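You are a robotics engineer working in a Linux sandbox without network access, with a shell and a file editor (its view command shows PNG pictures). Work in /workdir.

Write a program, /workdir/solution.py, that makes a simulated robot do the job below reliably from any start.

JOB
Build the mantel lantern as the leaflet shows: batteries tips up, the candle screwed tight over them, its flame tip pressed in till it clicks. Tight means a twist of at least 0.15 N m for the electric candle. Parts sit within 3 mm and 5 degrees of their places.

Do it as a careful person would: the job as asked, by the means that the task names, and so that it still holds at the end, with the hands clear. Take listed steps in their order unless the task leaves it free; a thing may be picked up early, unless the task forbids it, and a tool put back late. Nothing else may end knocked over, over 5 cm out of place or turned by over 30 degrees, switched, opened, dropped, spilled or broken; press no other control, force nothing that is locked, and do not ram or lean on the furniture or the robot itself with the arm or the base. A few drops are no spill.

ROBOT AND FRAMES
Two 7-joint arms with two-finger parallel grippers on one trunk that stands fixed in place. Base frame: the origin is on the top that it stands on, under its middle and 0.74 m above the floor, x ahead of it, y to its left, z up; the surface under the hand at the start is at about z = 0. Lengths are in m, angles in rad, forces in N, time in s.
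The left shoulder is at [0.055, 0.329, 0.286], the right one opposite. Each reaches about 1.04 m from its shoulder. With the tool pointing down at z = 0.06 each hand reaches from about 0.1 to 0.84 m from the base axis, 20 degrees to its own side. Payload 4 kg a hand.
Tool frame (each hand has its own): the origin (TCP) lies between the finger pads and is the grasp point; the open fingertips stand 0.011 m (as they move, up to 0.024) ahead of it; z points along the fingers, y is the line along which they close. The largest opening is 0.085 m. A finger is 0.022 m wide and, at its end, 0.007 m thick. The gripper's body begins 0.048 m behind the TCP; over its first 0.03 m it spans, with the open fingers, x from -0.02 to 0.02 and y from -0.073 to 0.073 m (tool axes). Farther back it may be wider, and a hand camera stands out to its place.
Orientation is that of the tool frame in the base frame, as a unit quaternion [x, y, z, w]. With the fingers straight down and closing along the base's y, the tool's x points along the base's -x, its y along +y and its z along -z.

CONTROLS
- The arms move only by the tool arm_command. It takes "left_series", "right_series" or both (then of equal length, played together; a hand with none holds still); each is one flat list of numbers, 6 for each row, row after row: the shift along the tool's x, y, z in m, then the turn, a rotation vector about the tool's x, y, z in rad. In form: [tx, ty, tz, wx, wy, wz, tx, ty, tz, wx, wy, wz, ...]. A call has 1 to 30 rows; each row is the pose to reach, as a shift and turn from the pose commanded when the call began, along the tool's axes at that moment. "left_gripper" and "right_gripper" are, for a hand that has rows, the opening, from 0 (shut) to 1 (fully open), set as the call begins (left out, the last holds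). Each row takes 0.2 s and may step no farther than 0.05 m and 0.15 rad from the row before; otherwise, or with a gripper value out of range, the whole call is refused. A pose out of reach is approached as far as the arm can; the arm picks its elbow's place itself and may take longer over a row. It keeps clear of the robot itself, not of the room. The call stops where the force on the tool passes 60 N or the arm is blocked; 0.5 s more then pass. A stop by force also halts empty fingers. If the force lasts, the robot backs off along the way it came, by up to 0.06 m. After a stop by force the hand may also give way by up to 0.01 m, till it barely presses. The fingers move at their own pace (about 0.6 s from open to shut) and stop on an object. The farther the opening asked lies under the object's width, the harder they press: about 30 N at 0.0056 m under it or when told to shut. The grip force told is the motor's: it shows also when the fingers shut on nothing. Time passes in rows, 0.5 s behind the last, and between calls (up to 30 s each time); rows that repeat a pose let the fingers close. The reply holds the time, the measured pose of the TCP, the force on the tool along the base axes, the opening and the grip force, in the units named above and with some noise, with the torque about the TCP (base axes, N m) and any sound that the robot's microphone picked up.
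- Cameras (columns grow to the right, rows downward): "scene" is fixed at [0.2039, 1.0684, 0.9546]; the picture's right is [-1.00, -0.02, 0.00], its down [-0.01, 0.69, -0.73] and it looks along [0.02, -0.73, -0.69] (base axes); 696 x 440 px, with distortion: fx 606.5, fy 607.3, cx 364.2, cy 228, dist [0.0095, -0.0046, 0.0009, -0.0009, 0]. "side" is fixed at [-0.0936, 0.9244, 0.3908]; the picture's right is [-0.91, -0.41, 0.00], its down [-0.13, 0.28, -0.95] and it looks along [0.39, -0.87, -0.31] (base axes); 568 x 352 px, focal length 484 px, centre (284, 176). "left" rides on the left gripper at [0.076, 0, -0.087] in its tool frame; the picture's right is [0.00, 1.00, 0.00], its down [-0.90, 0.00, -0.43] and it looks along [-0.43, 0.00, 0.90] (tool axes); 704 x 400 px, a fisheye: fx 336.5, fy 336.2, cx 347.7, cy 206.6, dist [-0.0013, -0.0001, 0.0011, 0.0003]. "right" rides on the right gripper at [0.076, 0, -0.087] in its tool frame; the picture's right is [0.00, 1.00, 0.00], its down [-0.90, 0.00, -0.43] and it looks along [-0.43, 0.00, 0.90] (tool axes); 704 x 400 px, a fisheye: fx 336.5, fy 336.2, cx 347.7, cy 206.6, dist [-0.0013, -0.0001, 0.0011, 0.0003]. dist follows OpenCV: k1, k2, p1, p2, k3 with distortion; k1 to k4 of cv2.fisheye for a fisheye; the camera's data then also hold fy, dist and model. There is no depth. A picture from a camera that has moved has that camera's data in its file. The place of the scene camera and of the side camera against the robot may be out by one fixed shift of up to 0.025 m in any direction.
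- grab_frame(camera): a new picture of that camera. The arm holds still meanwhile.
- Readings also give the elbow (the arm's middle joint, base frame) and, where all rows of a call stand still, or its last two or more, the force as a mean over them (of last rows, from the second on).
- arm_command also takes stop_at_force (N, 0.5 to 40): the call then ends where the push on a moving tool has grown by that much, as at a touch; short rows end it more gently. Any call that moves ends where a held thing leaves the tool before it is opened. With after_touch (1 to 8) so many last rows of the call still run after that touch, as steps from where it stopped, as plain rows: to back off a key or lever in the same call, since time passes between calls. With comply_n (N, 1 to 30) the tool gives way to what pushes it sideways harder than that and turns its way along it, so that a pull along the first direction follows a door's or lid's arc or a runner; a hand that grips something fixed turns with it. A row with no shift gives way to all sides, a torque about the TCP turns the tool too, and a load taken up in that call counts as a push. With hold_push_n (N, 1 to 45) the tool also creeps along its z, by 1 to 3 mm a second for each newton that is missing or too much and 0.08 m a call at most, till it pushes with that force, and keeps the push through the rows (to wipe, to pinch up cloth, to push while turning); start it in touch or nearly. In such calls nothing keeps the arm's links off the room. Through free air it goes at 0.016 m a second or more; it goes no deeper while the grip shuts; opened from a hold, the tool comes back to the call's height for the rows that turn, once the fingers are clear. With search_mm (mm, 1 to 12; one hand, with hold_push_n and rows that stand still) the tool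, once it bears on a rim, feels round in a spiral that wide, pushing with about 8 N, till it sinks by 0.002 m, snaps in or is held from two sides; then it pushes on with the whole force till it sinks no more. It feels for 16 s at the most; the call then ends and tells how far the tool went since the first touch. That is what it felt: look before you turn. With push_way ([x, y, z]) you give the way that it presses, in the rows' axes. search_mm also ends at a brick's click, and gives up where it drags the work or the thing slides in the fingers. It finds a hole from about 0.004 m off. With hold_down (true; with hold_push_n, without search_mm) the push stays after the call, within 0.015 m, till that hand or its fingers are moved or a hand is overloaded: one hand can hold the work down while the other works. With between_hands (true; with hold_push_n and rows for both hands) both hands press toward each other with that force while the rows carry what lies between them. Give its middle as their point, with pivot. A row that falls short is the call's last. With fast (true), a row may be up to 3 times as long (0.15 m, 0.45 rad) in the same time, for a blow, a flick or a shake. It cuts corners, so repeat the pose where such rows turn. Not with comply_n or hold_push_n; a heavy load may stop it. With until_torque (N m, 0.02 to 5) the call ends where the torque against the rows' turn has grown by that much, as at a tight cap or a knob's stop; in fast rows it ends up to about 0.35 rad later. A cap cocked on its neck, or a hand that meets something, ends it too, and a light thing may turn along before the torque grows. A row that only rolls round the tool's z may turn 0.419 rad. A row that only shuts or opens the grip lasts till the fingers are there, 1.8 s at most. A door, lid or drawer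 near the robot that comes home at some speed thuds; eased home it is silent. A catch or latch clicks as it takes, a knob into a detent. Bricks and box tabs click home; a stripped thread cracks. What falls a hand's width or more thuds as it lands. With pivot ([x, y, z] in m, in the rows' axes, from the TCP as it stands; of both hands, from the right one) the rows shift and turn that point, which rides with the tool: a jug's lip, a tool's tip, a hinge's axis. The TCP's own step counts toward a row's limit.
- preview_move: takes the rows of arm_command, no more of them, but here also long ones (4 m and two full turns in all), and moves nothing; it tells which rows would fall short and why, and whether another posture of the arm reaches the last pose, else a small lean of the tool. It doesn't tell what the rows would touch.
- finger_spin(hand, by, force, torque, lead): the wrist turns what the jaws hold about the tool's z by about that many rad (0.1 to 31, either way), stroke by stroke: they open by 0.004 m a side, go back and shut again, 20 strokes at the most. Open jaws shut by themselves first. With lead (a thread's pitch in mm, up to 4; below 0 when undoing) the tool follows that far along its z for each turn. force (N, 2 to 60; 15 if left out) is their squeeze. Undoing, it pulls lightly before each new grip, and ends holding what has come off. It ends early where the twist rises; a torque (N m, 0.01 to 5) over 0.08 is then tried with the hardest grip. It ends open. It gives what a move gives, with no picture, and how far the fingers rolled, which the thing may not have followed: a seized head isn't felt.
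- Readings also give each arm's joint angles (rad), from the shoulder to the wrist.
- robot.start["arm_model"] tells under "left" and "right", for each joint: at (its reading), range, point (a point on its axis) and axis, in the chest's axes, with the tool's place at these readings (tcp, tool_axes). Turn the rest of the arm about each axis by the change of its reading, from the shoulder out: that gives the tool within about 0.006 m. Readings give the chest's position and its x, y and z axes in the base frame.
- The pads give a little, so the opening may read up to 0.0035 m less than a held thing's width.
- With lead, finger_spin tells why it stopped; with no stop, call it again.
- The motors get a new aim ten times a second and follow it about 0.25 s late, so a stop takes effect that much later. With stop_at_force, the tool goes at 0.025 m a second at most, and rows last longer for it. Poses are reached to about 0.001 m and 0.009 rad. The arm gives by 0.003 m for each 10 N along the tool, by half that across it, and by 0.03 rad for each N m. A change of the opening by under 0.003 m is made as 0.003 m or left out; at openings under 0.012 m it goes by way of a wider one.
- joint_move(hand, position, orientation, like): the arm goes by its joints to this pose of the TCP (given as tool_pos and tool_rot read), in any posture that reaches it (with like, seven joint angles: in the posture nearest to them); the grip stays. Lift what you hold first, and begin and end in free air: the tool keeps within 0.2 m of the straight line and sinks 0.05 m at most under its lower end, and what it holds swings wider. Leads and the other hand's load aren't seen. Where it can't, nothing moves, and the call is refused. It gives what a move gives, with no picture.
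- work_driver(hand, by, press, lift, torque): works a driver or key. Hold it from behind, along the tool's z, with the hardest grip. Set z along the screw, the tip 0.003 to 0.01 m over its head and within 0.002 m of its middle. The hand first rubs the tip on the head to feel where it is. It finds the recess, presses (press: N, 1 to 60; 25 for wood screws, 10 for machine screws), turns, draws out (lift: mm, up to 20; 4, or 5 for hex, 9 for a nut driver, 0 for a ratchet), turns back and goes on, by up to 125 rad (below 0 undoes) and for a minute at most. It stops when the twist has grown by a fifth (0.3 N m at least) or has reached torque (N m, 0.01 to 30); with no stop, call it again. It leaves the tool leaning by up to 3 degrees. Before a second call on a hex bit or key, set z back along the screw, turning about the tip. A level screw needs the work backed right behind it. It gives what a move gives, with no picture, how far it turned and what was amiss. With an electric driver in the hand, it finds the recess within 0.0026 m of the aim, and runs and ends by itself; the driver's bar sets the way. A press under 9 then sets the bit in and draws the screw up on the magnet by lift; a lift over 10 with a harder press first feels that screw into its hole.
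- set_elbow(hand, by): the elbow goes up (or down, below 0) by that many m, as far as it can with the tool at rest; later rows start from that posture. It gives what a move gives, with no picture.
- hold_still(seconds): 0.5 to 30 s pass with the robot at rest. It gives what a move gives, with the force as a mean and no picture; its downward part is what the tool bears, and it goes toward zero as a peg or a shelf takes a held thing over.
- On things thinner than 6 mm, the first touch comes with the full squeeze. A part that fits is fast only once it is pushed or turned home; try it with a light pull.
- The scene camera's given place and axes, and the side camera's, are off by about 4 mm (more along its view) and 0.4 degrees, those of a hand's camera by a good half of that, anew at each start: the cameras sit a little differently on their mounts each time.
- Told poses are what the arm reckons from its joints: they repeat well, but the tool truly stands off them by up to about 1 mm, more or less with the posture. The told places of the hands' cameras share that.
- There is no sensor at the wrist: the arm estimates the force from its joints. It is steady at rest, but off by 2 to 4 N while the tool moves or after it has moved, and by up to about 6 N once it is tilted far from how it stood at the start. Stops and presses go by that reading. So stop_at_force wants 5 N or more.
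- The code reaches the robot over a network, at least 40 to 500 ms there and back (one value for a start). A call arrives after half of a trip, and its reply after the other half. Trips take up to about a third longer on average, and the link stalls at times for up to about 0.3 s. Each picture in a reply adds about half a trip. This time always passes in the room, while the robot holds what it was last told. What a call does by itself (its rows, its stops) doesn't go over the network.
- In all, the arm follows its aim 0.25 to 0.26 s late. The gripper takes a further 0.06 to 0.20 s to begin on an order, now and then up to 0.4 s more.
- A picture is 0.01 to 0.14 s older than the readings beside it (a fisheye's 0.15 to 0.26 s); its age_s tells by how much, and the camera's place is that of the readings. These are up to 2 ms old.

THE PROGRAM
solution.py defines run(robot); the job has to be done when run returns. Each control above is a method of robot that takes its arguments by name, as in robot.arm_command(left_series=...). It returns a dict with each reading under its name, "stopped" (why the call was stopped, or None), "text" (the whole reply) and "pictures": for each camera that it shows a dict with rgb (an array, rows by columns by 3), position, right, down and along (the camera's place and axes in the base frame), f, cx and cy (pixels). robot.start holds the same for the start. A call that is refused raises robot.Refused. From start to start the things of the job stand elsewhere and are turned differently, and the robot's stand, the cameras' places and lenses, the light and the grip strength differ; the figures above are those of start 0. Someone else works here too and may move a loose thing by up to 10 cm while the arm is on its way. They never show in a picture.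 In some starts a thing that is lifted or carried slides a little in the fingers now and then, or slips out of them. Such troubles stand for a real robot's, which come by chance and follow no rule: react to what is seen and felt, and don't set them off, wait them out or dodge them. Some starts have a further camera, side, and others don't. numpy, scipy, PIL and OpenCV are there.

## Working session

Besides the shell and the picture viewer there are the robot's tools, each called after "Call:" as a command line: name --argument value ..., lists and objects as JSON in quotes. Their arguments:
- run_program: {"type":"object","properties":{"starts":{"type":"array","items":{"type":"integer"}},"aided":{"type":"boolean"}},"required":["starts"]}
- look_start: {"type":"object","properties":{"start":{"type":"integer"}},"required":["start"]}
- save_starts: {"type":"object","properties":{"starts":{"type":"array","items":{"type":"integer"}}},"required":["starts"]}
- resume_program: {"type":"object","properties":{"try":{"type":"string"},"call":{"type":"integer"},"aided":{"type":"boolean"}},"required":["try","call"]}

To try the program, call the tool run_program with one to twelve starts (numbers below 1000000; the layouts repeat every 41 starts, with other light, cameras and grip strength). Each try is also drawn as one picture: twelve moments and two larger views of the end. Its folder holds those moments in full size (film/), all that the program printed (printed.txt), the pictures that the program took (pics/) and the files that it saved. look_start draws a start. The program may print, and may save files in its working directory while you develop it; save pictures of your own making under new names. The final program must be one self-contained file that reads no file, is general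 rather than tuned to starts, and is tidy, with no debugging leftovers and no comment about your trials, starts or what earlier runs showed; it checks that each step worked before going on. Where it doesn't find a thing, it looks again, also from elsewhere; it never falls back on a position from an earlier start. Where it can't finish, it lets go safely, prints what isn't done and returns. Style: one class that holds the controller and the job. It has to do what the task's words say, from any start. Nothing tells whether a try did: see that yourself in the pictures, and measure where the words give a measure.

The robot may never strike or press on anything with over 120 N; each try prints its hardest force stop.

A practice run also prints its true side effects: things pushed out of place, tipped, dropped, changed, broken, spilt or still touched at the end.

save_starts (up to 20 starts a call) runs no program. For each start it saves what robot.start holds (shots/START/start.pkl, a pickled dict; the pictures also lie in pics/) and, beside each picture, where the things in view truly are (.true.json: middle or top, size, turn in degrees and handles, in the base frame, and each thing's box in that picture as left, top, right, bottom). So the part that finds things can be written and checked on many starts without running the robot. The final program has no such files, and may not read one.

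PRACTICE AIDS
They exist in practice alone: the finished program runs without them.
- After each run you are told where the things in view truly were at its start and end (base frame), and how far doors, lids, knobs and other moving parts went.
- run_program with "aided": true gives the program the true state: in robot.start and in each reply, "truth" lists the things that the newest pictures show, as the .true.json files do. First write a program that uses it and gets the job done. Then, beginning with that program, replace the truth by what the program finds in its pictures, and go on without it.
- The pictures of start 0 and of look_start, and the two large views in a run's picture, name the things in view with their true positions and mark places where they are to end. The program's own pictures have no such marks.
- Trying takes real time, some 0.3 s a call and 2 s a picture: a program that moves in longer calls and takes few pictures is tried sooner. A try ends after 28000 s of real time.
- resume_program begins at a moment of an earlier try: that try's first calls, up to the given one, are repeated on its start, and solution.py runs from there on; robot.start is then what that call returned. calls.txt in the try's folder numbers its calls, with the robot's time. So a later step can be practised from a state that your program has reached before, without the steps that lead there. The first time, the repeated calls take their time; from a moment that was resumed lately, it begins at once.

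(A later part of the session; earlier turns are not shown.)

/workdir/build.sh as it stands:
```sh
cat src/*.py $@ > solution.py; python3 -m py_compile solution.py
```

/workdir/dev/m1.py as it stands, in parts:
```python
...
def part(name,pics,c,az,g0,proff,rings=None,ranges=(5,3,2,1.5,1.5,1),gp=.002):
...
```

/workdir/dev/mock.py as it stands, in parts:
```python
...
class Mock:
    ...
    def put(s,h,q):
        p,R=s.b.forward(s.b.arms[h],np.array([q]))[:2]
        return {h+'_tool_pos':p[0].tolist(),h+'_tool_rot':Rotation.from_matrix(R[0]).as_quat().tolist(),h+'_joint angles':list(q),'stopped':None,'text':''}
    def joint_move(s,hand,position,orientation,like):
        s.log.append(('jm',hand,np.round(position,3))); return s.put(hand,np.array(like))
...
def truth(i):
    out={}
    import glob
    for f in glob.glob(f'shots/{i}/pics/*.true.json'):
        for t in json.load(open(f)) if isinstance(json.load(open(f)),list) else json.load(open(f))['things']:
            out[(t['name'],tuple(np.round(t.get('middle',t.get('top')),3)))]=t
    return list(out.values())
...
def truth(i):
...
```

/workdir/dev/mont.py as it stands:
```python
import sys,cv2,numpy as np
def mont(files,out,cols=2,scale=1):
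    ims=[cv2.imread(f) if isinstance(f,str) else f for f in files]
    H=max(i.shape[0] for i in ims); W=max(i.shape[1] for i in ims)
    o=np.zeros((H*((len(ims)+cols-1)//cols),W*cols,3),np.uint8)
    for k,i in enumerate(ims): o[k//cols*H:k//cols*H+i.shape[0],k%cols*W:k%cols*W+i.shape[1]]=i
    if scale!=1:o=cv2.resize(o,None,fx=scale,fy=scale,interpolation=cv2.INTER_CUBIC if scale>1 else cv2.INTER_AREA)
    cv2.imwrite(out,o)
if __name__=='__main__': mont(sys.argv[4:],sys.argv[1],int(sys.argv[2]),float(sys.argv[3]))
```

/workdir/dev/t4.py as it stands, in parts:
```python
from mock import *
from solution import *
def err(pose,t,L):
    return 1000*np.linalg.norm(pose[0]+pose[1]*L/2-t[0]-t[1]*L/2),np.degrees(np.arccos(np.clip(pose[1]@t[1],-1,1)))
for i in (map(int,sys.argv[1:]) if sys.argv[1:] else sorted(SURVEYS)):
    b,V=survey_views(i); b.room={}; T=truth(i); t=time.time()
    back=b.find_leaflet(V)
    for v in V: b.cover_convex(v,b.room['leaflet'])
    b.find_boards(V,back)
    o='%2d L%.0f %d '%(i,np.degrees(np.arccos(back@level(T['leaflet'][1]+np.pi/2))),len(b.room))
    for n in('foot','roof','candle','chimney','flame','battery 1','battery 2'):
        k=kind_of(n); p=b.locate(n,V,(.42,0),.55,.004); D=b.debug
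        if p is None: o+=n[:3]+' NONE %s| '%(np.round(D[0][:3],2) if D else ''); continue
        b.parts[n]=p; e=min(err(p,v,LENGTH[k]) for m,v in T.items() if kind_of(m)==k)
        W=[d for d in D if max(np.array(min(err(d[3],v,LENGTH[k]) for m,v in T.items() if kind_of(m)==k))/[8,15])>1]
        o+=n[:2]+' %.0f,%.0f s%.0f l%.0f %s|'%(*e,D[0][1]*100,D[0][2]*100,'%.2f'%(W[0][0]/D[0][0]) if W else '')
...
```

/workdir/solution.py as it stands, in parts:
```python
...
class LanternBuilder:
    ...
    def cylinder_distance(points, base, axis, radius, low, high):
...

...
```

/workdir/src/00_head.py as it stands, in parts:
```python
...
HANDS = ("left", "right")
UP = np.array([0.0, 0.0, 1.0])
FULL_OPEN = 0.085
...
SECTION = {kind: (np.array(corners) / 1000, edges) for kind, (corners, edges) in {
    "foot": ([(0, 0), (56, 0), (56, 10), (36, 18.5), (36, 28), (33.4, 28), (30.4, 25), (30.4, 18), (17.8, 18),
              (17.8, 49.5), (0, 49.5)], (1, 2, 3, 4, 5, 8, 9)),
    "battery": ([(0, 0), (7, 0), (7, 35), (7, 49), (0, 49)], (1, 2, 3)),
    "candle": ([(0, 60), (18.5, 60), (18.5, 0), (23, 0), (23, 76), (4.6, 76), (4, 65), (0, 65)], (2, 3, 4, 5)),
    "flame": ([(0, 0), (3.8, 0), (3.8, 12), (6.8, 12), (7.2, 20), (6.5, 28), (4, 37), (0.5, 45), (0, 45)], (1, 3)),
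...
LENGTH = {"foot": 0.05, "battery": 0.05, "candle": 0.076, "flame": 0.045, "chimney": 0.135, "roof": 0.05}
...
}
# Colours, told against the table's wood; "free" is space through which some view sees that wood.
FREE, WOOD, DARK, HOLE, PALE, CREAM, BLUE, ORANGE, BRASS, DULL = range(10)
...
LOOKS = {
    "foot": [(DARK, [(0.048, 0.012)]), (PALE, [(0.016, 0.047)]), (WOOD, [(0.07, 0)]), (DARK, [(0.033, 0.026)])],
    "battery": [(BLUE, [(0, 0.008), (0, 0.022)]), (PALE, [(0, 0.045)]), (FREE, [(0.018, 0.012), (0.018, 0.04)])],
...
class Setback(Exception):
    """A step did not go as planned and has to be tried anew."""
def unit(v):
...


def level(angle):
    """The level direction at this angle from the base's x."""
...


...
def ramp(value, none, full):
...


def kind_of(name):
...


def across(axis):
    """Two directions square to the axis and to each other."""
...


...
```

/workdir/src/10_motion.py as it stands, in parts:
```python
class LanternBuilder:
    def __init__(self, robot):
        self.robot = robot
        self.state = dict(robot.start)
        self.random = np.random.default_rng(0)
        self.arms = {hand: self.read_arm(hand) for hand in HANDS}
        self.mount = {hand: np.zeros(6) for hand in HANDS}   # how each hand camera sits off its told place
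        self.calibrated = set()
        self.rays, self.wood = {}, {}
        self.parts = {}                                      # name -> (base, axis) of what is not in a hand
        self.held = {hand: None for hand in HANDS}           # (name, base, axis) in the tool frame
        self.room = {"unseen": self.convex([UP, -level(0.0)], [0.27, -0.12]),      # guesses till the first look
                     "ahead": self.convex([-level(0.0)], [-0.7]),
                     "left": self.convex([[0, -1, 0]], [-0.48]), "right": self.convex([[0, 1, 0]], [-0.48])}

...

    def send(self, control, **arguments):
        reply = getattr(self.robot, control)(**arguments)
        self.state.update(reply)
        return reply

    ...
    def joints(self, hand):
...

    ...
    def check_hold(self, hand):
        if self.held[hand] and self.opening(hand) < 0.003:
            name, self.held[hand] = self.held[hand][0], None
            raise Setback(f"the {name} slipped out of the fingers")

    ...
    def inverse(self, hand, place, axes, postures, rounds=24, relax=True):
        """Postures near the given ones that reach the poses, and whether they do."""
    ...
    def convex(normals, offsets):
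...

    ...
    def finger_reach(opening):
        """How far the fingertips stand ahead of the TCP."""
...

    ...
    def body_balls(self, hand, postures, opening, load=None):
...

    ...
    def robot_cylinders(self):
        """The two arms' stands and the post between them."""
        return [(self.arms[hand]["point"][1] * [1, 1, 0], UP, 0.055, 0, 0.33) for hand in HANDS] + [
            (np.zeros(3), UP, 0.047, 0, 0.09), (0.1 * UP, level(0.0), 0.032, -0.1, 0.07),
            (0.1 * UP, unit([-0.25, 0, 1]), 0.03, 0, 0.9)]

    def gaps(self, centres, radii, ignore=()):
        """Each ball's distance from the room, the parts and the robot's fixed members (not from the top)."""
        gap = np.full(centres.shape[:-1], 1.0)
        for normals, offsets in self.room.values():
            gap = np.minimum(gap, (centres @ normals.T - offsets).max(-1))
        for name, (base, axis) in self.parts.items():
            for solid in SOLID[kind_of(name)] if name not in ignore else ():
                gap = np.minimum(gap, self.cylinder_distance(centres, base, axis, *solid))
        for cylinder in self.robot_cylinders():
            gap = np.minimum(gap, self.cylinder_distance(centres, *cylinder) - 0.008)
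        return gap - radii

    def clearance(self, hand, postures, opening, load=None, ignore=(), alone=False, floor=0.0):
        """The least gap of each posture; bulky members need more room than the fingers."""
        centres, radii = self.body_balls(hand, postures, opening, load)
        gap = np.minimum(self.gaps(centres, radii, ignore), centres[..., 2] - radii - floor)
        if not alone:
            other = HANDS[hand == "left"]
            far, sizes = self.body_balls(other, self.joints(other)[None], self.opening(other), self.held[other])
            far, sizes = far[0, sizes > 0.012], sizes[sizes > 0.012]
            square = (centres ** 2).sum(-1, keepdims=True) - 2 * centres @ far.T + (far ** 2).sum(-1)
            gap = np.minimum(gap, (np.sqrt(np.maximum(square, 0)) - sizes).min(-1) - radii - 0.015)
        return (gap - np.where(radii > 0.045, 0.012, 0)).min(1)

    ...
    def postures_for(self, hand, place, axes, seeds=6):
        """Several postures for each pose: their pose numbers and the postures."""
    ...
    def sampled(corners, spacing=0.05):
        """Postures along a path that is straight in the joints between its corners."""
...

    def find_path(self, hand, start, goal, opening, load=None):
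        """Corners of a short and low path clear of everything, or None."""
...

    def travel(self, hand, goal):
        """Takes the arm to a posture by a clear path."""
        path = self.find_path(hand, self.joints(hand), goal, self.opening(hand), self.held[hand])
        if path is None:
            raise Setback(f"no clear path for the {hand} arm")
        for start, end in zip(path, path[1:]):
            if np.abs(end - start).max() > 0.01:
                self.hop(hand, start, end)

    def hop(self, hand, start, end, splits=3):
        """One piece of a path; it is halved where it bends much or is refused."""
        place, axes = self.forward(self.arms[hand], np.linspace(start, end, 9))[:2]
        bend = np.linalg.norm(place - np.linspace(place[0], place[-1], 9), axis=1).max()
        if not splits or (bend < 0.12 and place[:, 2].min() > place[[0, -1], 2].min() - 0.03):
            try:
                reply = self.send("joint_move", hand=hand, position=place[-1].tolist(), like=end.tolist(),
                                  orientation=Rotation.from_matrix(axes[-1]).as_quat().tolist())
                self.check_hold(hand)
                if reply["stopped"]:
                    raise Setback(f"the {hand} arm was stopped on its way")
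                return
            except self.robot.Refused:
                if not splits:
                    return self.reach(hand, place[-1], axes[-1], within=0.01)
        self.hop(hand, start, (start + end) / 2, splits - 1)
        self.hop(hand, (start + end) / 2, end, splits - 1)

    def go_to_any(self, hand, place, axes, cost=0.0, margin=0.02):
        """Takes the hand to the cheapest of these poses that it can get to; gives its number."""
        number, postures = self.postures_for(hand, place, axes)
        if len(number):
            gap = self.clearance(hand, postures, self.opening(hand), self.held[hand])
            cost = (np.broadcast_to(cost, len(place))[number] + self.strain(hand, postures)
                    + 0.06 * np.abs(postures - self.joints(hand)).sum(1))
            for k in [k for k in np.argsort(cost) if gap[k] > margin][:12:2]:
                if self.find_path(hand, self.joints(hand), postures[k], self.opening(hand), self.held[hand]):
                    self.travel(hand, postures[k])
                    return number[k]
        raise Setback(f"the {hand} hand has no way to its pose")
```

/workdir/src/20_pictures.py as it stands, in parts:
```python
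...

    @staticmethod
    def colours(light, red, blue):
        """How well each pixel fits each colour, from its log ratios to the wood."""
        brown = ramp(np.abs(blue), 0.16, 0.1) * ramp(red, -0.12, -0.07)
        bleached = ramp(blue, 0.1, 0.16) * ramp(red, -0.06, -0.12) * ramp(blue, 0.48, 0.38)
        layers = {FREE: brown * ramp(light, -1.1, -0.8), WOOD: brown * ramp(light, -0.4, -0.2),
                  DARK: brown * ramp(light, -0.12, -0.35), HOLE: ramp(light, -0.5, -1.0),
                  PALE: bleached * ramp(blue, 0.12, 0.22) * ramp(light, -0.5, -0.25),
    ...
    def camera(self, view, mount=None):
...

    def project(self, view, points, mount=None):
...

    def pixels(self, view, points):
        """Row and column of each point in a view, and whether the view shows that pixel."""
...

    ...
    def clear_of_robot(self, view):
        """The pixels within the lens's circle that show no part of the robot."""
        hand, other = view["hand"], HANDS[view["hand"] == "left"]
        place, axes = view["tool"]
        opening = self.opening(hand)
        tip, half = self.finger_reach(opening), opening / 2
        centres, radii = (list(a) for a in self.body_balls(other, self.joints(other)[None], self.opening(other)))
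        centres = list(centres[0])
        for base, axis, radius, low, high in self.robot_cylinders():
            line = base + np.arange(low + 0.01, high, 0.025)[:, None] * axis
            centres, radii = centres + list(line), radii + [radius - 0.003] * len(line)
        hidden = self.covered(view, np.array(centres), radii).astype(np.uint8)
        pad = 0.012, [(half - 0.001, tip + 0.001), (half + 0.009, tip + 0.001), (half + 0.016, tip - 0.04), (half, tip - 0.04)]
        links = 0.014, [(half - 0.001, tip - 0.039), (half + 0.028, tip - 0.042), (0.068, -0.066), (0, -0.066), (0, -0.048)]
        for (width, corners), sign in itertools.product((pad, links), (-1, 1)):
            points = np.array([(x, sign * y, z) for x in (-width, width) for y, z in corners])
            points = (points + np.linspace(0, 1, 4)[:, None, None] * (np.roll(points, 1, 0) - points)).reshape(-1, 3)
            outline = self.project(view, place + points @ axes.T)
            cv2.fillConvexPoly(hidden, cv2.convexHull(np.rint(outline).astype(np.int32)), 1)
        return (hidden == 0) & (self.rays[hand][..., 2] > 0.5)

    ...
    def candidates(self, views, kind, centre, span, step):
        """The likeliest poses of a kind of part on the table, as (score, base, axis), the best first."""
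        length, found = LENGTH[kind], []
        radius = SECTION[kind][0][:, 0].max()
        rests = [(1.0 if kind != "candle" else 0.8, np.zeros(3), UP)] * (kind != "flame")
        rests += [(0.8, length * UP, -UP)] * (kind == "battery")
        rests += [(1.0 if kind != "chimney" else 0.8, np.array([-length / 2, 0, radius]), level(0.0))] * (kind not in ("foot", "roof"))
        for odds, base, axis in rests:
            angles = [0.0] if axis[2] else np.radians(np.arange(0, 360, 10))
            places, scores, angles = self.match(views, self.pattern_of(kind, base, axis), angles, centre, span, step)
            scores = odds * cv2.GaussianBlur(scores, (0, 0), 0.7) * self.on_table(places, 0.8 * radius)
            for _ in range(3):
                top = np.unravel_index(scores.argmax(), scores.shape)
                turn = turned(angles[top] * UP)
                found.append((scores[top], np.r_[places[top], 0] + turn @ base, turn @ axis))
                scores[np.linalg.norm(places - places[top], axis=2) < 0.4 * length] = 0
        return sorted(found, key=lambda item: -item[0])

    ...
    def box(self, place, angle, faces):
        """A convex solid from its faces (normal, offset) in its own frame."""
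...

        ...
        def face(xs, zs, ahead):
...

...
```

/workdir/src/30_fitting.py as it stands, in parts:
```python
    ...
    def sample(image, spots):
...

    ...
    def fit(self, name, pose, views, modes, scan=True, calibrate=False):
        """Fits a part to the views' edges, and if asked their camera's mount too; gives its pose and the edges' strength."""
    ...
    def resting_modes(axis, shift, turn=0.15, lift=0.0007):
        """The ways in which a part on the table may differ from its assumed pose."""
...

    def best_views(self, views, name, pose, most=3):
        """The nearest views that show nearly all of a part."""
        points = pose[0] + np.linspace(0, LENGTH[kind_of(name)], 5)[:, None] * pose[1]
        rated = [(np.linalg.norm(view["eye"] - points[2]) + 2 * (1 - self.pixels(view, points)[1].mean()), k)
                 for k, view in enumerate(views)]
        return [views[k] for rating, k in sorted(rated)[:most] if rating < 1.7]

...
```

View /workdir/v/a.png

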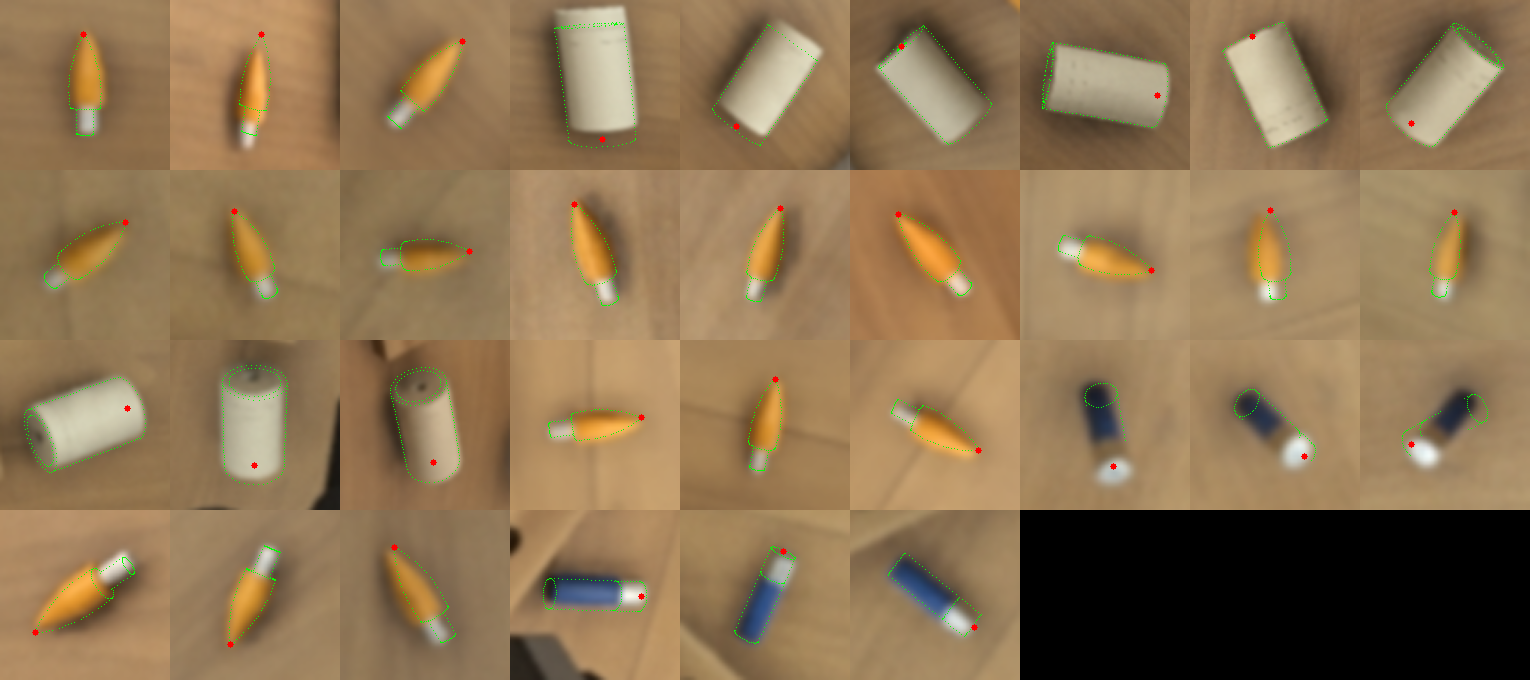

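```bash
cd /workdir
python3 - <<'E'
s=open('src/00_head.py').read()
s=s.replace('(PALE, [(0.016, 0.047)]), (WOOD','(DULL, [(0.016, 0.047)]), (WOOD')
s=s.replace('''# Colours, told''','''# How each part is gripped: its width, the pinch's height on it, the fingertips' reach past the pinch, the best lean.
GRIP = {"battery": (0.014, 0.041, 0.006, 0.0), "candle": (0.046, 0.052, 0.012, 0.9), "flame": (0.0143, 0.021, 0.006, 1.4),
        "chimney": (0.0586, 0.117, 0.012, 0.0), "roof": (0.022, 0.043, 0.006, 0.0)}
# Heights of each part's lower end: above all that it goes over, where its fit begins, and in its seat.
SEAT = {"battery": (0.075, 0.0495, 0.02), "candle": (0.078, 0.0495, 0.024), "flame": (0.104, 0.096, 0.085),
        "chimney": (0.142, 0.028, 0.018), "roof": (0.163, 0.153, 0.143)}
BORE_OFFSET, BORE_RADIUS = 0.00855, 0.0073
# Colours, told''')
open('src/00_head.py','w').write(s)

s=open('src/30_fitting.py').read()
a=s.index('    def best_views')
s=s[:a]+'''    def best_views(self, views, name, pose):
        """Of each hand, the two nearest views that show most of a part."""
        points = pose[0] + np.linspace(0, LENGTH[kind_of(name)], 5)[:, None] * pose[1]
        rated = sorted((np.linalg.norm(view["eye"] - points[2]) + 2 * (1 - self.pixels(view, points)[1].mean()), k)
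                       for k, view in enumerate(views))
        ranked = [views[k] for rating, k in rated if rating < 1.7]
        return [view for k, view in enumerate(ranked) if sum(nearer["hand"] == view["hand"] for nearer in ranked[:k]) < 2]

    def candle_reversed(self, views, base, axis):
        """Whether the views show the candle's open end where its top, with the dark socket, is thought to be."""
        ring, vote = level(np.arange(12) * math.pi / 6)[:, :2] @ np.array(across(axis)), 0.0
        for view, (end, sign) in itertools.product(views, ((base, -1), (base + LENGTH["candle"] * axis, 1))):
            way = self.camera(view)[0] - end
            facing = sign * unit(way) @ axis
            if facing > 0.25 and self.pixels(view, end + 0.012 * ring)[1].all():
                inner, outer = (self.sample(view["light"], self.project(view, end + radius * ring)[None])[0]
                                for radius in (0.0025, 0.0115))
                vote += sign * np.clip(np.percentile(outer, 20) - inner.min() - 0.1, -0.2, 0.2) * facing / (way @ way)
        return vote < 0

    def refit(self, name, pose, views, shift):
        """A resting part's pose fitted near an assumed one, and how sure that is; None if it is not there."""
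        chosen = self.best_views(views, name, pose)
        if not chosen:
            return None
        pose, strength = self.fit(name, pose, chosen, self.resting_modes(pose[1], shift))
        if name == "candle" and self.candle_reversed(views, *pose):
            turned_round = pose[0] + LENGTH[name] * pose[1], -pose[1]
            pose, strength = self.fit(name, turned_round, chosen, self.resting_modes(pose[1], 0.002), scan=False)
        likeness = max(self.likeness(shown, name, pose) for shown in (views, chosen[:1]))
        self.note("refit", name, pose, strength, likeness)
        return (pose, strength * likeness) if strength > 0.35 and likeness > 0.5 else None

    def locate(self, name, views, centre, span, step):
        """The pose of a part within a square of the table, or None."""
        kind, results = kind_of(name), []
        half = LENGTH[kind] / 2
        others = [base + axis * LENGTH[kind_of(other)] / 2 for other, (base, axis) in self.parts.items()
                  if other != name and (kind != "foot" or other not in self.seated)]
        found = [(score, base, axis) for score, base, axis in self.candidates(views, kind, centre, span, step)
                 if all(np.linalg.norm((base + half * axis - middle)[:2]) > 0.013 for middle in others)]
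        for score, base, axis in found[:4]:
            nearest = self.best_views(views, name, (base, axis))[:1]
            if score > max(0.4, 0.8 * found[0][0]) and nearest:
                if step > 0.002 and not axis[2] and kind in ("flame", "battery"):
                    finer = self.candidates(nearest, kind, base + half * axis, 0.012, 0.0015)
                    _, base, axis = next(item for item in finer if not item[2][2])
                fitted = self.refit(name, (base, axis), views, max(step, 0.003))
                if fitted:
                    results.append((score * fitted[1], fitted[0]))
        return max(results, key=lambda item: item[0])[1] if results else None
'''
open('src/30_fitting.py','w').write(s)

s=open('src/20_pictures.py').read()
a=s.index('        length, found = LENGTH'); b=s.index('        for odds, base, axis in rests')
s=s[:a]+'''        length, radius, found = LENGTH[kind], SECTION[kind][0][:, 0].max(), []
        upright, lying = (np.zeros(3), UP), (np.array([-length / 2, 0, radius]), level(0.0))
        rests = {"battery": [(1, *upright), (0.85, *lying), (0.8, length * UP, -UP)], "candle": [(1, *lying), (0.8, *upright)],
                 "flame": [(1, *lying)], "chimney": [(1, *upright), (0.8, *lying)]}.get(kind, [(1, *upright)])
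'''+s[b:]
open('src/20_pictures.py','w').write(s)

s=open('src/10_motion.py').read()
s=s.replace("        self.held = {hand","        self.seated = []                                     # the parts that are built in\n        self.bore_angle = None\n        self.held = {hand")
s=s.replace("ignore=(), alone=False, floor=0.0):","ignore=(), alone=False):")
s=s.replace("""        gap = np.minimum(self.gaps(centres, radii, ignore), centres[..., 2] - radii - floor)
""","""        height = centres[..., 2] - radii
        gap = np.minimum(self.gaps(centres, radii, ignore), np.where(radii < 0.008, 8 * (height + 0.002), height))
""")
a=s.index("            other = HANDS[hand == \"left\"]\n            far"); b=s.index("        return (gap - np.where(radii > 0.045")
s=s[:a]+"""            other = HANDS[hand == "left"]
            far, sizes = self.body_balls(other, self.joints(other)[None], self.opening(other), self.held[other])
            gap = np.minimum(gap, self.ball_gaps(centres, radii, far[0], sizes) - 0.015)
"""+s[b:]
s=s.replace("    def clearance(self,",'''    @staticmethod
    def ball_gaps(centres, radii, others, sizes):
        others, sizes = others[sizes > 0.012], sizes[sizes > 0.012]
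        square = (centres ** 2).sum(-1, keepdims=True) - 2 * centres @ others.T + (others ** 2).sum(-1)
        return (np.sqrt(np.maximum(square, 0)) - sizes).min(-1) - radii

    def clearance(self,''')
s=s.replace("""        if self.held[hand] and self.opening(hand) < 0.003:
""","""        if self.held[hand] and self.opening(hand) < GRIP[kind_of(self.held[hand][0])][0] - 0.007:
""")
s=s[:s.index("    def go_to_any")].rstrip()+"\n"
s=s.replace("    def send(self","""    def note(self, *words):
        print(f"[{self.state['time']:.0f}]", *(np.round(np.hstack(w), 4) if isinstance(w, (tuple, np.ndarray)) else round(float(w), 4) if isinstance(w, (float, np.floating)) else w for w in words))

    def send(self""")
open('src/10_motion.py','w').write(s)
E
cat > src/40_planning.py <<'E'

    # ------------------------------------------------------------------ planning

    def routes(self, hand, places, axes, opening, load=None, ignore=(), loaded=1):
        """Rates rows of tool poses that are to be passed in straight moves; gives costs and postures.

        The load counts at the first few poses only, since it is meant to touch things at the later ones."""
        number, first = self.postures_for(hand, places[:, 0], axes[:, 0], 4)
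        chain, cost = [first], 0.03 * np.abs(first - self.joints(hand)).sum(1)
        least, strain = np.ones(len(first)), np.zeros(len(first))
        for k in range(places.shape[1]):
            if not len(number):
                break
            good = np.ones(len(number), bool)
            if k:
                postures, good = self.inverse(hand, places[number, k], axes[number, k], chain[-1], 10, False)
                good &= np.abs(postures - chain[-1])[:, :6].max(1) < 1.0
                chain.append(postures)
            least = np.minimum(least, self.clearance(hand, chain[-1], opening, load if k < loaded else None, ignore, True))
            strain = np.maximum(strain, self.strain(hand, chain[-1]))
            good &= least > 0.0015
            number, cost, least, strain = number[good], cost[good], least[good], strain[good]
            chain = [postures[good] for postures in chain]
        costs, postures = np.full(len(places), np.inf), np.zeros((len(places), places.shape[1], 7))
        cost = cost + strain + 3 * ramp(least, 0.02, 0) ** 3 + 0.3 * ramp(least, 0.05, 0)
        for k in np.argsort(-cost):
            costs[number[k]], postures[number[k]] = cost[k], [link[k] for link in chain]
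        return costs, postures

    def grip_of(self, name, lean, lying):
        """A part's base and axis in the tool frame when it is gripped with this lean."""
        width, height, past, _ = GRIP[kind_of(name)]
        if lying:
            past = min(past, (width / 2 - 0.0012 - 0.011 * abs(math.cos(lean))) / math.sin(lean))
        axis = np.array([math.sin(lean), 0, -math.cos(lean)])
        return name, (self.finger_reach(width) - past) * UP - height * axis, axis

    @staticmethod
    def tool_poses(load, base, axis, sides):
        """Tool places and axes that put a held part at a pose, one for each way that the camera may face."""
        _, own_base, own_axis = load
        own_side = unit(np.cross(own_axis, [0, 1.0, 0]))
        own = np.array([own_side, np.cross(own_axis, own_side), own_axis])
        axes = np.stack(np.broadcast_arrays(sides, np.cross(axis, sides), axis), -1) @ own
        return base - axes @ own_base, axes

    @staticmethod
    def sides_of(name, axis):
        """The ways round a resting part from which it can be taken."""
        if abs(axis[2]) > 0.7:
            return level(np.radians(np.arange(0, 360, 12)))
        rolls = np.radians([0, -12, 12, -24, 24] if GRIP[kind_of(name)][0] > 0.03 else [0])
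        return np.outer(np.sin(rolls), across(axis)[0]) - np.outer(np.cos(rolls), UP)

    def leans_of(self, name, pose):
        width = GRIP[kind_of(name)][0]
        if pose[1][2] > 0.7:
            return np.radians([-15, 0, 15, 30, 45, 60] + [75] * (name != "roof"))
        if pose[1][2] < -0.7:
            return np.radians([105, 112])
        return np.radians([35, 45, 55, 65, 75, 85] if width > 0.03 else [68, 74, 80, 86, 94, 105])

    def wide(self, name):
        """The opening with which the fingers go round a part."""
        return GRIP[kind_of(name)][0] + 0.012

    def pick_options(self, hand, load, pose):
        """Ways to take a resting part with this grip: costs, postures and sides."""
        sides = self.sides_of(load[0], pose[1])
        place, axes = self.tool_poses(load, *pose, sides)
        places = np.stack([place - 0.06 * axes[:, :, 2], place - 0.03 * axes[:, :, 2], place, place + 0.04 * UP], 1)
        costs, postures = self.routes(hand, places, np.repeat(axes[:, None], 4, 1), self.wide(load[0]), ignore=[load[0]])
        return costs + (abs(pose[1][2]) < 0.7) * 4 * (1 + sides[:, 2]), postures, sides

    def seat_of(self, name):
        """Where a part's lower end belongs."""
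        place = self.parts["foot"][0] * [1, 1, 0] + SEAT[kind_of(name)][2] * UP
        if kind_of(name) == "battery":
            place += BORE_OFFSET * level(self.bore_angle + math.pi * (name == "battery 2"))
        return place

    def seat_options(self, hand, load, short=0.0):
        """Ways to bring a held part to its seat, or that much short of it: costs, postures and sides."""
        name = load[0]
        over, _, seat = SEAT[kind_of(name)]
        sides = level(np.radians(np.arange(0, 360, 8)))
        place, axes = self.tool_poses(load, self.seat_of(name) + short * UP, UP, sides)
        hover = place + (over - seat - short) * UP
        places = np.stack([hover + 0.005 * UP - 0.06 * sides, hover, place, place + 0.05 * unit(UP - 2 * axes[:, :, 2])], 1)
        opening = GRIP[kind_of(name)][0] + 0.005
        costs, postures = self.routes(hand, places, np.repeat(axes[:, None], 4, 1), opening, load, [name])
        return costs, postures, sides

    def best_seating(self, hand, load):
        """The best way to seat a held part: cost, postures, side, and how far short of the seat it is let go."""
        for short in (0.0, 0.006, 0.02) if kind_of(load[0]) == "battery" else (0.0,):
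            costs, postures, sides = self.seat_options(hand, load, short)
            if np.isfinite(costs).any():
                break
        best = costs.argmin()
        return costs[best] + 100 * short, postures[best], sides[best], short

    def plan_transfer(self, name, pose, rate_goal):
        """The best way to take a part and bring it to a goal: cost, hand, grip, side, and the postures at both ends."""
        plans = []
        for hand, lean in itertools.product(HANDS, self.leans_of(name, pose)):
            load = self.grip_of(name, lean, abs(pose[1][2]) < 0.7)
            costs, postures, sides = self.pick_options(hand, load, pose)
            costs += self.random.random(len(costs)) * self.restless
            best = costs.argmin()
            if np.isfinite(costs[best]):
                cost, goal = rate_goal(hand, load)[:2]
                cost += costs[best] + 1.2 * abs(lean - GRIP[kind_of(name)][3]) + 3 * (hand not in self.calibrated)
                plans.append((cost, hand, load, sides[best], postures[best], goal))
        plan = min(plans, key=lambda item: item[0], default=None)
        return plan if plan and np.isfinite(plan[0]) else None

    def make_room(self, hand, postures):
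        """Parks the other arm clear of these postures of this one, unless it already is."""
        other = HANDS[hand == "left"]
        centres, radii = self.body_balls(hand, self.sampled([self.joints(hand), *postures], 0.3), FULL_OPEN)
        now = self.joints(other)
        parks = np.array([now] + [[turn, lift, 0, bend, 0, math.pi - lift - bend, np.clip(now[6], -2, 2)]
                                  for turn in np.arange(-1.5, 1.6, 0.25) for lift in (-0.4, -0.1, 0.2) for bend in (1.3, 1.6, 1.9)])
        own, sizes = self.body_balls(other, parks, self.opening(other))
        gap = self.ball_gaps(own, sizes, centres.reshape(-1, 3), np.tile(radii, len(centres))).min(1)
        lowest = (own[..., 2] - sizes).min(1)
        cost = 4 * ramp(gap, 0.13, -0.1) + 3 * ramp(lowest, 0.28, 0.1) + 0.08 * np.abs(parks - now).sum(1)
        cost[1:] += 0.15 + np.where(self.clearance(other, parks[1:], self.opening(other)) > 0.025, 0, np.inf)
        for k in np.argsort(cost)[:8]:
            if k == 0 or self.travel(other, parks[k]):
                break

    def go_along(self, hand, postures, later=()):
        """Takes the arm to the first of a route's postures."""
        self.make_room(hand, [*postures, *later])
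        if not self.travel(hand, postures[0]):
            raise Setback(f"there is no clear path for the {hand} arm")

    def go_to_best(self, hand, places, axes, extra=0.0, ignore=()):
        """Takes the empty hand to the start of the best of these routes; gives that route's places and axes."""
        costs, postures = self.routes(hand, places, axes, self.opening(hand), ignore=ignore)
        costs = costs + extra + self.random.random(len(costs)) * self.restless
        if not np.isfinite(costs).any():
            raise Setback(f"the {hand} hand cannot get where it is needed")
        self.go_along(hand, postures[costs.argmin()])
        return places[costs.argmin()], axes[costs.argmin()]
E
python3 - <<'E'
s=open('/workdir/src/10_motion.py').read()
a=s.index("    def travel("); b=s.index("    def hop(")
s=s[:a]+'''    def travel(self, hand, goal):
        """Takes the arm to a posture by a clear path; tells whether there was one."""
        path = self.find_path(hand, self.joints(hand), goal, self.opening(hand), self.held[hand]) or []
        for start, end in zip(path, path[1:]):
            if np.abs(end - start).max() > 0.01:
                self.hop(hand, start, end)
        return bool(path)

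'''+s[b:]
s=s.replace("        self.bore_angle = None\n","        self.bore_angle = None\n        self.restless = 0.0                                  # how far plans vary after a setback\n")
open('/workdir/src/10_motion.py','w').write(s)
E
cat >> dev/mock.py <<'E'
def true_world(i):
    from solution import LanternBuilder,level,UP
    r=Mock(i); b=r.b=LanternBuilder(r); T=truth(i); b.room={}; b.calibrated={'left','right'}
    c,y=T.pop('leaflet'); b.room['leaflet']=b.box(c[:2],y,[((1,0,0),.218),((-1,0,0),.218),((0,0,1),.272),((0,1,0),.1),((0,-.891,.454),.093),((0,0,-1),0)])
    back=round((y+np.pi/2)/(np.pi/2))%4
    b.room['wall']=b.convex([-level(back*np.pi/2)],[-(.45 if back else (.75 if c[0]>.5 else .68))])
    for k,o in enumerate({0:(.73,min(.64,.64+c[1]),None,.73),1:(1.03,.43,.13,None),3:(1.03,None,.13,.43)}[back]):
        if o: b.room[f'board {k}']=b.convex([-level(k*np.pi/2),UP],[-o,.17])
    if 'block' in T:
        c,y=T.pop('block'); b.room['block']=b.box(c[:2],y,[((1,0,0),.076),((-1,0,0),.076),((0,1,0),.026),((0,-1,0),.026),((0,0,1),.019)])
    b.parts=T
    b.bore_angle=[np.radians(t['yaw']) for f in glob.glob(f'shots/{i}/pics/*.true.json') for t in json.load(open(f))['things'] if t['name']=='lantern foot'][0]
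    for h in('left','right'): b.state.update(r.put(h,[0.6,0.1,0.3,1.5,0,1.5,0]))
    return b
E
cat > dev/t7.py <<'E'
from mock import *
from solution import *
for i in (map(int,sys.argv[1:]) if sys.argv[1:] else range(30)):
    b=true_world(i); o='%2d '%i; t=time.time()
    for n in('battery 1','battery 2','candle','flame','chimney','roof'):
        if n not in b.parts: o+=n[:2]+' ?|'; continue
        poses=[b.parts[n]]
        if n=='flame': poses.append((poses[0][0]+.045*poses[0][1],-poses[0][1]))
        for pose in poses:
            b.parts[n]=pose
            p=b.plan_transfer(n,pose,b.best_seating)
            if p: o+='%s %s%3.0f %.1f|'%(n[:2],p[1][0],np.degrees(np.arctan2(p[2][2][0],-p[2][2][2])),p[0])
            else: o+='%s %s|'%(n[:2],'NOSEAT' if b.plan_transfer(n,pose,lambda h,l:(0,0)) else 'NOPICK')
        b.parts[n]=(b.seat_of(n)-(n=='candle')*.004*UP,UP)
    print(o,'t%.0f'%(time.time()-t),flush=True)
E
./build.sh; export OMP_NUM_THREADS=1 OPENBLAS_NUM_THREADS=1; python3 dev/t7.py $(seq 0 14) > v/o1.txt & python3 dev/t7.py $(seq 15 29) > v/o2.txt; wait; cat v/o1.txt v/o2.txt
```

```text
 0 ba r 30 2.8|ba r  0 2.1|ca l 85 3.8|fl NOSEAT|fl NOSEAT|ch l  0 0.4|ro l  0 1.6| t9
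 1 ba l 86 5.8|ba r 30 3.4|ca l 75 1.3|fl NOSEAT|fl NOSEAT|ch r  0 0.3|ro r  0 1.5| t9
 2 ba NOPICK|ba l-15 3.0|ca r 55 0.8|fl NOSEAT|fl NOSEAT|ch r  0 0.4|ro l  0 1.5| t8
 3 ba r  0 2.0|ba r  0 2.1|ca NOPICK|fl NOSEAT|fl NOSEAT|ch r  0 0.4|ro r  0 1.5| t9
 4 ba l  0 2.0|ba r-15 3.0|ca l 55 0.8|fl NOSEAT|fl NOSEAT|ch r  0 0.4|ro l  0 1.5| t10
 5 ba l  0 2.0|ba l  0 2.1|ca NOPICK|fl NOSEAT|fl NOSEAT|ch l 15 0.7|ro r  0 1.6| t10
 6 ba r  0 2.1|ba l  0 2.1|ca l 45 0.9|fl NOSEAT|fl NOSEAT|ch l  0 0.4|ro l  0 1.5| t10
 7 ba l  0 2.1|ba r  0 3.1|ca r 55 1.1|fl NOSEAT|fl NOSEAT|ch r-15 0.7|ro l  0 1.6| t9
 8 ba r  0 2.0|ba r  0 2.1|ca l 55 0.9|fl NOPICK|fl NOPICK|ch l  0 0.4|ro r  0 1.5| t10
 9 ba r-15 2.9|ba r  0 2.1|ca l 55 1.2|fl NOPICK|fl NOSEAT|ch l  0 0.7|ro r  0 1.5| t9
10 ba r  0 2.2|ba r  0 2.3|ca r 55 1.0|fl NOSEAT|fl NOSEAT|ch l  0 0.4|ro r  0 1.7| t10
11 ba l  0 2.0|ba l 15 2.9|ca NOPICK|fl NOSEAT|fl NOSEAT|ch r  0 0.4|ro l  0 1.5| t9
12 ba l  0 2.1|ba r  0 2.2|ca r 55 1.3|fl NOSEAT|fl NOSEAT|ch l 15 0.7|ro l  0 1.5| t9
13 ba l  0 2.2|ba l  0 2.1|ca l 55 3.1|fl NOSEAT|fl NOSEAT|ch r 45 2.0|ro l  0 1.5| t10
14 ba l  0 2.0|ba l  0 2.1|ca l 55 1.1|fl NOSEAT|fl NOSEAT|ch r  0 0.4|ro l  0 1.5| t10
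15 ba r  0 2.0|ba r  0 2.1|ca r 55 0.9|fl NOSEAT|fl NOSEAT|ch r 15 0.7|ro r  0 1.5| t11
16 ba l  0 2.1|ba r  0 2.0|ca l 55 0.8|fl NOSEAT|fl NOSEAT|ch r 15 0.7|ro r  0 1.5| t10
17 ba r 30 2.9|ba r  0 2.1|ca l 75 1.5|fl NOPICK|fl NOPICK|ch r  0 0.4|ro r  0 1.5| t10
18 ba r  0 2.1|ba l  0 2.2|ca l 55 0.9|fl NOSEAT|fl NOSEAT|ch r  0 0.4|ro l  0 1.5| t10
19 ba r  0 2.5|ba l  0 2.1|ca l 45 0.9|fl NOSEAT|fl NOSEAT|ch r  0 0.5|ro l  0 1.5| t10
20 ba l  0 2.1|ba l  0 2.1|ca l 85 2.5|fl NOSEAT|fl NOSEAT|ch r-15 0.7|ro l  0 1.6| t9
21 ba l  0 2.0|ba l  0 2.2|ca NOPICK|fl NOSEAT|fl NOSEAT|ch l  0 0.3|ro l  0 1.5| t10
22 ba r  0 2.6|ba l  0 2.2|ca l 75 1.8|fl NOSEAT|fl NOSEAT|ch l 15 0.8|ro l  0 1.6| t9
23 ba l  0 2.1|ba l  0 2.1|ca l 55 0.9|fl NOSEAT|fl NOSEAT|ch l  0 0.4|ro l  0 1.5| t10
24 ba l  0 2.1|ba r  0 2.1|ca l 75 1.6|fl NOPICK|fl NOPICK|ch r  0 0.4|ro r  0 1.5| t9
25 ba l  0 2.1|ba r  0 2.0|ca l 55 1.0|fl NOSEAT|fl NOSEAT|ch r 15 0.7|ro l  0 1.5| t11
26 ba l  0 2.0|ba r  0 2.0|ca l 55 0.8|fl NOSEAT|fl NOSEAT|ch r  0 0.5|ro r  0 1.5| t9
27 ba r  0 2.1|ba r  0 2.1|ca l 55 0.8|fl NOSEAT|fl NOSEAT|ch r 30 1.1|ro r  0 1.5| t10
28 ba l 30 3.1|ba l  0 2.2|ca r 85 2.7|fl NOSEAT|fl NOSEAT|ch l 15 0.8|ro l 15 1.9| t9
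29 ba l  0 2.0|ba l  0 2.1|ca l 85 2.5|fl NOSEAT|fl NOSEAT|ch l  0 0.3|ro r  0 1.5| t10
```

```bash
cd /workdir && cat > dev/t8.py <<'E'
from mock import *
from solution import *
from mont import mont
ims=[]
for i,n in ((8,'flame'),(9,'flame'),(17,'flame'),(24,'flame'),(5,'candle'),(2,'battery 1')):
    b=true_world(i); base,ax=b.parts[n]; c=base+ax*LENGTH[kind_of(n)]/2
    g=np.dstack(np.meshgrid(np.arange(-.13,.13,.001),np.arange(-.13,.13,.001),indexing='ij'))[::-1,::-1]+c[:2]
    im=np.zeros((260,260,3),np.uint8)
    for z in (.005,.015,.04,.1):
        d=b.gaps(np.dstack([g,np.full(g.shape[:2],z)]),0); im[d<0]=int(80+z*1500)
    d=b.cylinder_distance(np.dstack([g,np.full(g.shape[:2],c[2])]),base,ax,GRIP[kind_of(n)][0]/2,0,LENGTH[kind_of(n)]); im[d<0]=(0,0,255)
    cv2.putText(im,str(i),(5,20),0,.6,(0,255,0),1); ims.append(im)
mont(ims,'v/b.png',6)
ims=[]
for i,c in ((7,'scene'),(2,'scene'),(0,'side'),(5,'scene')):
    b=true_world(i); p=b.state['pictures'][c]; A=np.column_stack([p['right'],p['down'],p['along']])
    def pr(X): y=(np.array(X)-p['position'])@A; return np.stack([p['cx']+p['f']*y[...,0]/y[...,2],p['cy']+p['f']*y[...,1]/y[...,2]],-1)
    m=pr([0,0,.06]); im=cv2.resize(cv2.getRectSubPix(p['rgb'][:,:,::-1].copy(),(156,156),tuple(map(float,m))),(390,390),interpolation=cv2.INTER_CUBIC)
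    def line(P,col): cv2.polylines(im,[np.rint((pr(P)-m)*2.5+195).astype(np.int32)],True,col,1)
    for z in(0,.06): line(.045*level(np.arange(24)*np.pi/12)+z*UP,(0,255,0))
    for z in(.085,.11): line([(.07,.03,z),(.07,-.03,z),(-.1,-.03,z),(-.1,.03,z)],(0,0,255))
    ims.append(im)
mont(ims,'v/c.png',4); mont(['v/b.png','v/c.png'],'v/a.png',1)
E
python3 dev/t8.py
```

```text
(no output)
```

View /workdir/v/a.png

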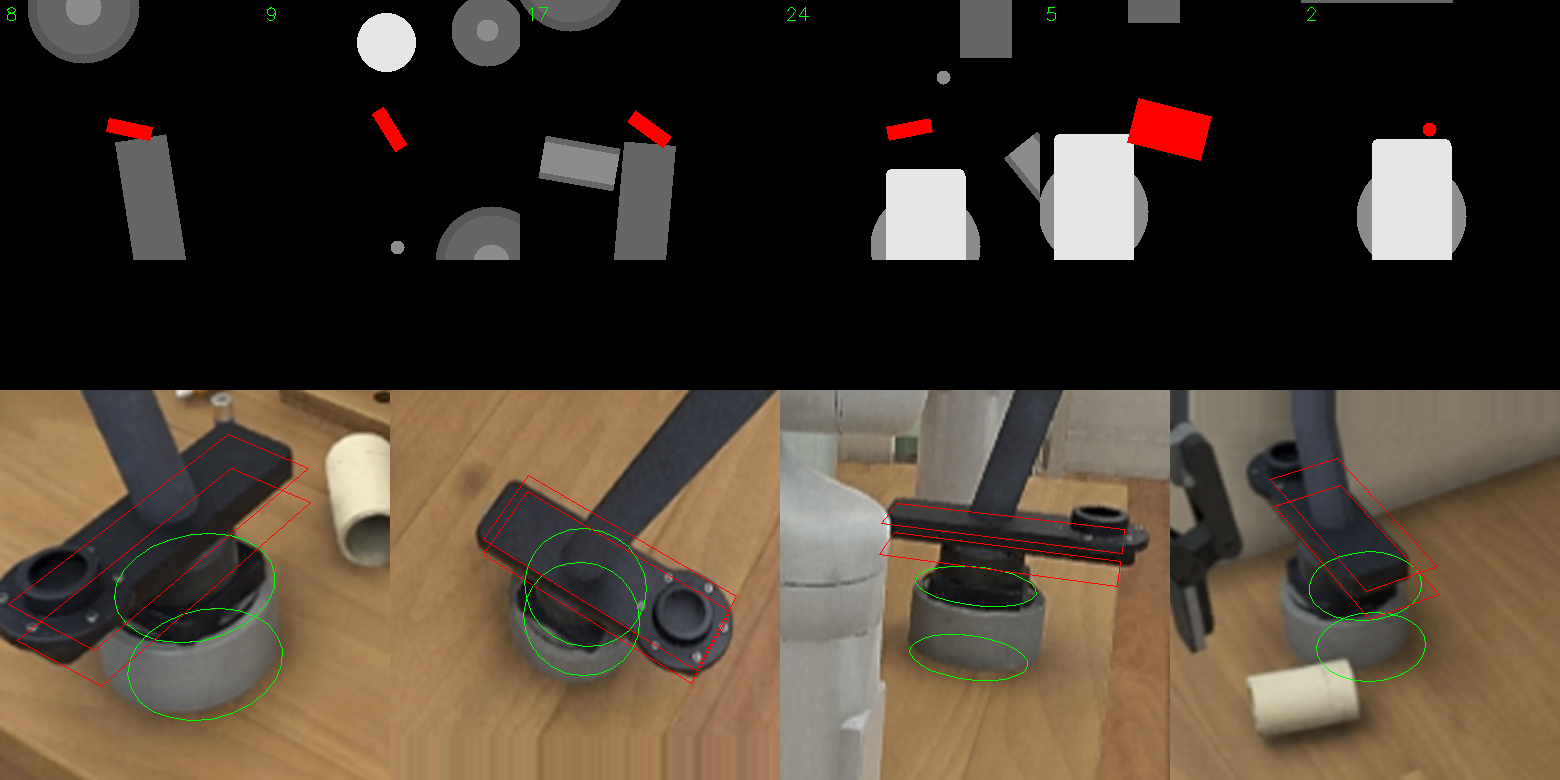

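```bash
cd /workdir && python3 - <<'E'
s=open('src/10_motion.py').read()
a=s.index('        return [(self.arms[hand]["point"][1]'); b=s.index("    def gaps(")
s=s[:a]+'''        return ([(self.arms[hand]["point"][1] * [1, 1, 0], UP, 0.057, 0, 0.33) for hand in HANDS]
                + [(np.array([0, y, 0.106]), level(0.0), 0.014, -0.115, 0.071) for y in (-0.017, 0, 0.017)]
                + [(np.zeros(3), UP, 0.049, 0, 0.09), (0.1 * UP, unit([-0.25, 0, 1]), 0.03, 0, 0.9)])

'''+s[b:]
s=s.replace("self.cylinder_distance(centres, *cylinder) - 0.008","self.cylinder_distance(centres, *cylinder) - 0.004")
open('src/10_motion.py','w').write(s)
s=open('src/20_pictures.py').read()
s=s.replace("""np.arange(low + 0.01, high, 0.025)[:, None] * axis""","""np.arange(low + 0.01, high, 0.5 * radius + 0.007)[:, None] * axis""").replace("[radius - 0.003] * len(line)","[radius] * len(line)")
open('src/20_pictures.py','w').write(s)
s=open('src/00_head.py').read()
s=s.replace('"flame": (0.0143, 0.021, 0.006, 1.4)','"flame": (0.0143, 0.023, 0.006, 1.45)')
open('src/00_head.py','w').write(s)
s=open('src/40_planning.py').read()
s=s.replace('''for short in (0.0, 0.006, 0.02) if kind_of(load[0]) == "battery" else (0.0,):''','''for short in {"battery": (0.0, 0.006, 0.02), "flame": (0.004, 0.006)}.get(kind_of(load[0]), (0.0,)):''')
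s=s.replace("[35, 45, 55, 65, 75, 85] if width > 0.03 else [68, 74, 80, 86, 94, 105]","[35, 45, 55, 65, 75, 85, 105, 120, 135] if width > 0.03 else [68, 74, 80, 86, 94, 103, 112]")
s=s.replace("[0, -12, 12, -24, 24] if","[0, -9, 9, -18, 18, -26, 26] if")
s=s.replace("place, place + 0.04 * UP], 1)","place,\n                           place + 0.02 * (UP - axes[:, :, 2])], 1)")
open('src/40_planning.py','w').write(s)
E
./build.sh; export OMP_NUM_THREADS=1 OPENBLAS_NUM_THREADS=1; python3 dev/t7.py $(seq 0 14) > v/o1.txt & python3 dev/t7.py $(seq 15 29) > v/o2.txt; wait; cat v/o1.txt v/o2.txt | sed 's/ba [lr]  0 2\..|//g; s/ch . *-\?[0-9]* 0\..|//; s/ro .  0 1\..|//'
```

```text
 0 ba r 30 2.8|ca r 75 2.3|fl l 68 2.7|fl r 68 4.0| t9
 1 ba l 86 5.8|ba r 30 3.4|ca l 75 1.3|fl r 68 2.6|fl r 74 2.7| t10
 2 ba l 30 2.9|ba l-15 3.0|ca r 55 0.8|fl l 68 2.7|fl l 68 2.6| t9
 3 ca NOSEAT|fl l 80 2.6|fl l 68 2.6| t10
 4 ba r-15 3.0|ca l 55 0.8|fl r 68 2.6|fl r 80 2.6| t11
 5 ca NOSEAT|fl NOSEAT|fl l 68 2.6| t11
 6 ca l 45 0.9|fl r 86 4.1|fl r 68 3.0| t11
 7 ba r  0 3.0|ca r 55 1.0|fl r 74 3.0|fl r 68 2.6| t10
 8 ca l 55 0.9|fl NOPICK|fl NOPICK| t11
 9 ca l 55 1.3|fl NOSEAT|fl l 80 2.7| t11
10 ca r 55 0.9|fl l 74 2.7|fl r 68 2.6| t10
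11 ba l 15 2.9|ca NOSEAT|fl l 80 2.6|fl l 68 2.6| t10
12 ca r 55 1.3|fl l 86 4.5|fl l 94 5.3| t10
13 ca l 55 2.5|fl r 68 2.9|fl l 68 2.7|ch r 45 1.9| t10
14 ca l 55 1.3|fl l 86 3.2|fl l 68 3.5| t11
15 ca r 55 0.9|fl r 86 2.7|fl l 68 2.6| t11
16 ca l 55 0.8|fl NOSEAT|fl l 80 2.7| t11
17 ba r 30 2.8|ca l 75 1.5|fl NOPICK|fl NOPICK| t10
18 ca l 55 0.9|fl l 80 2.7|fl r 86 2.9| t11
19 ca l 45 0.9|fl l 68 2.7|fl l 80 2.7| t10
20 ca l 85 2.5|fl r 80 2.6|fl r 68 2.7| t9
21 ca l 85 3.8|fl r 86 2.7|fl r 86 2.8| t10
22 ca l 75 1.9|fl r 74 2.9|fl r 86 3.2| t10
23 ca l 55 0.8|fl l 68 2.6|fl l 68 2.7| t12
24 ca l 75 1.6|fl NOPICK|fl NOPICK| t10
25 ca l 55 1.0|fl r 68 2.6|fl r 68 2.6| t11
26 ca l 55 0.8|fl NOSEAT|fl l 68 2.7| t10
27 ca l 55 0.8|fl l 68 2.6|fl l 80 2.5|ch r 30 1.1| t11
28 ba l 30 3.1|ca r 65 1.6|fl l 80 2.6|fl l 86 2.9|ro l 15 1.9| t10
29 ca l 85 2.7|fl l 94 3.8|fl l 68 2.7| t11
```

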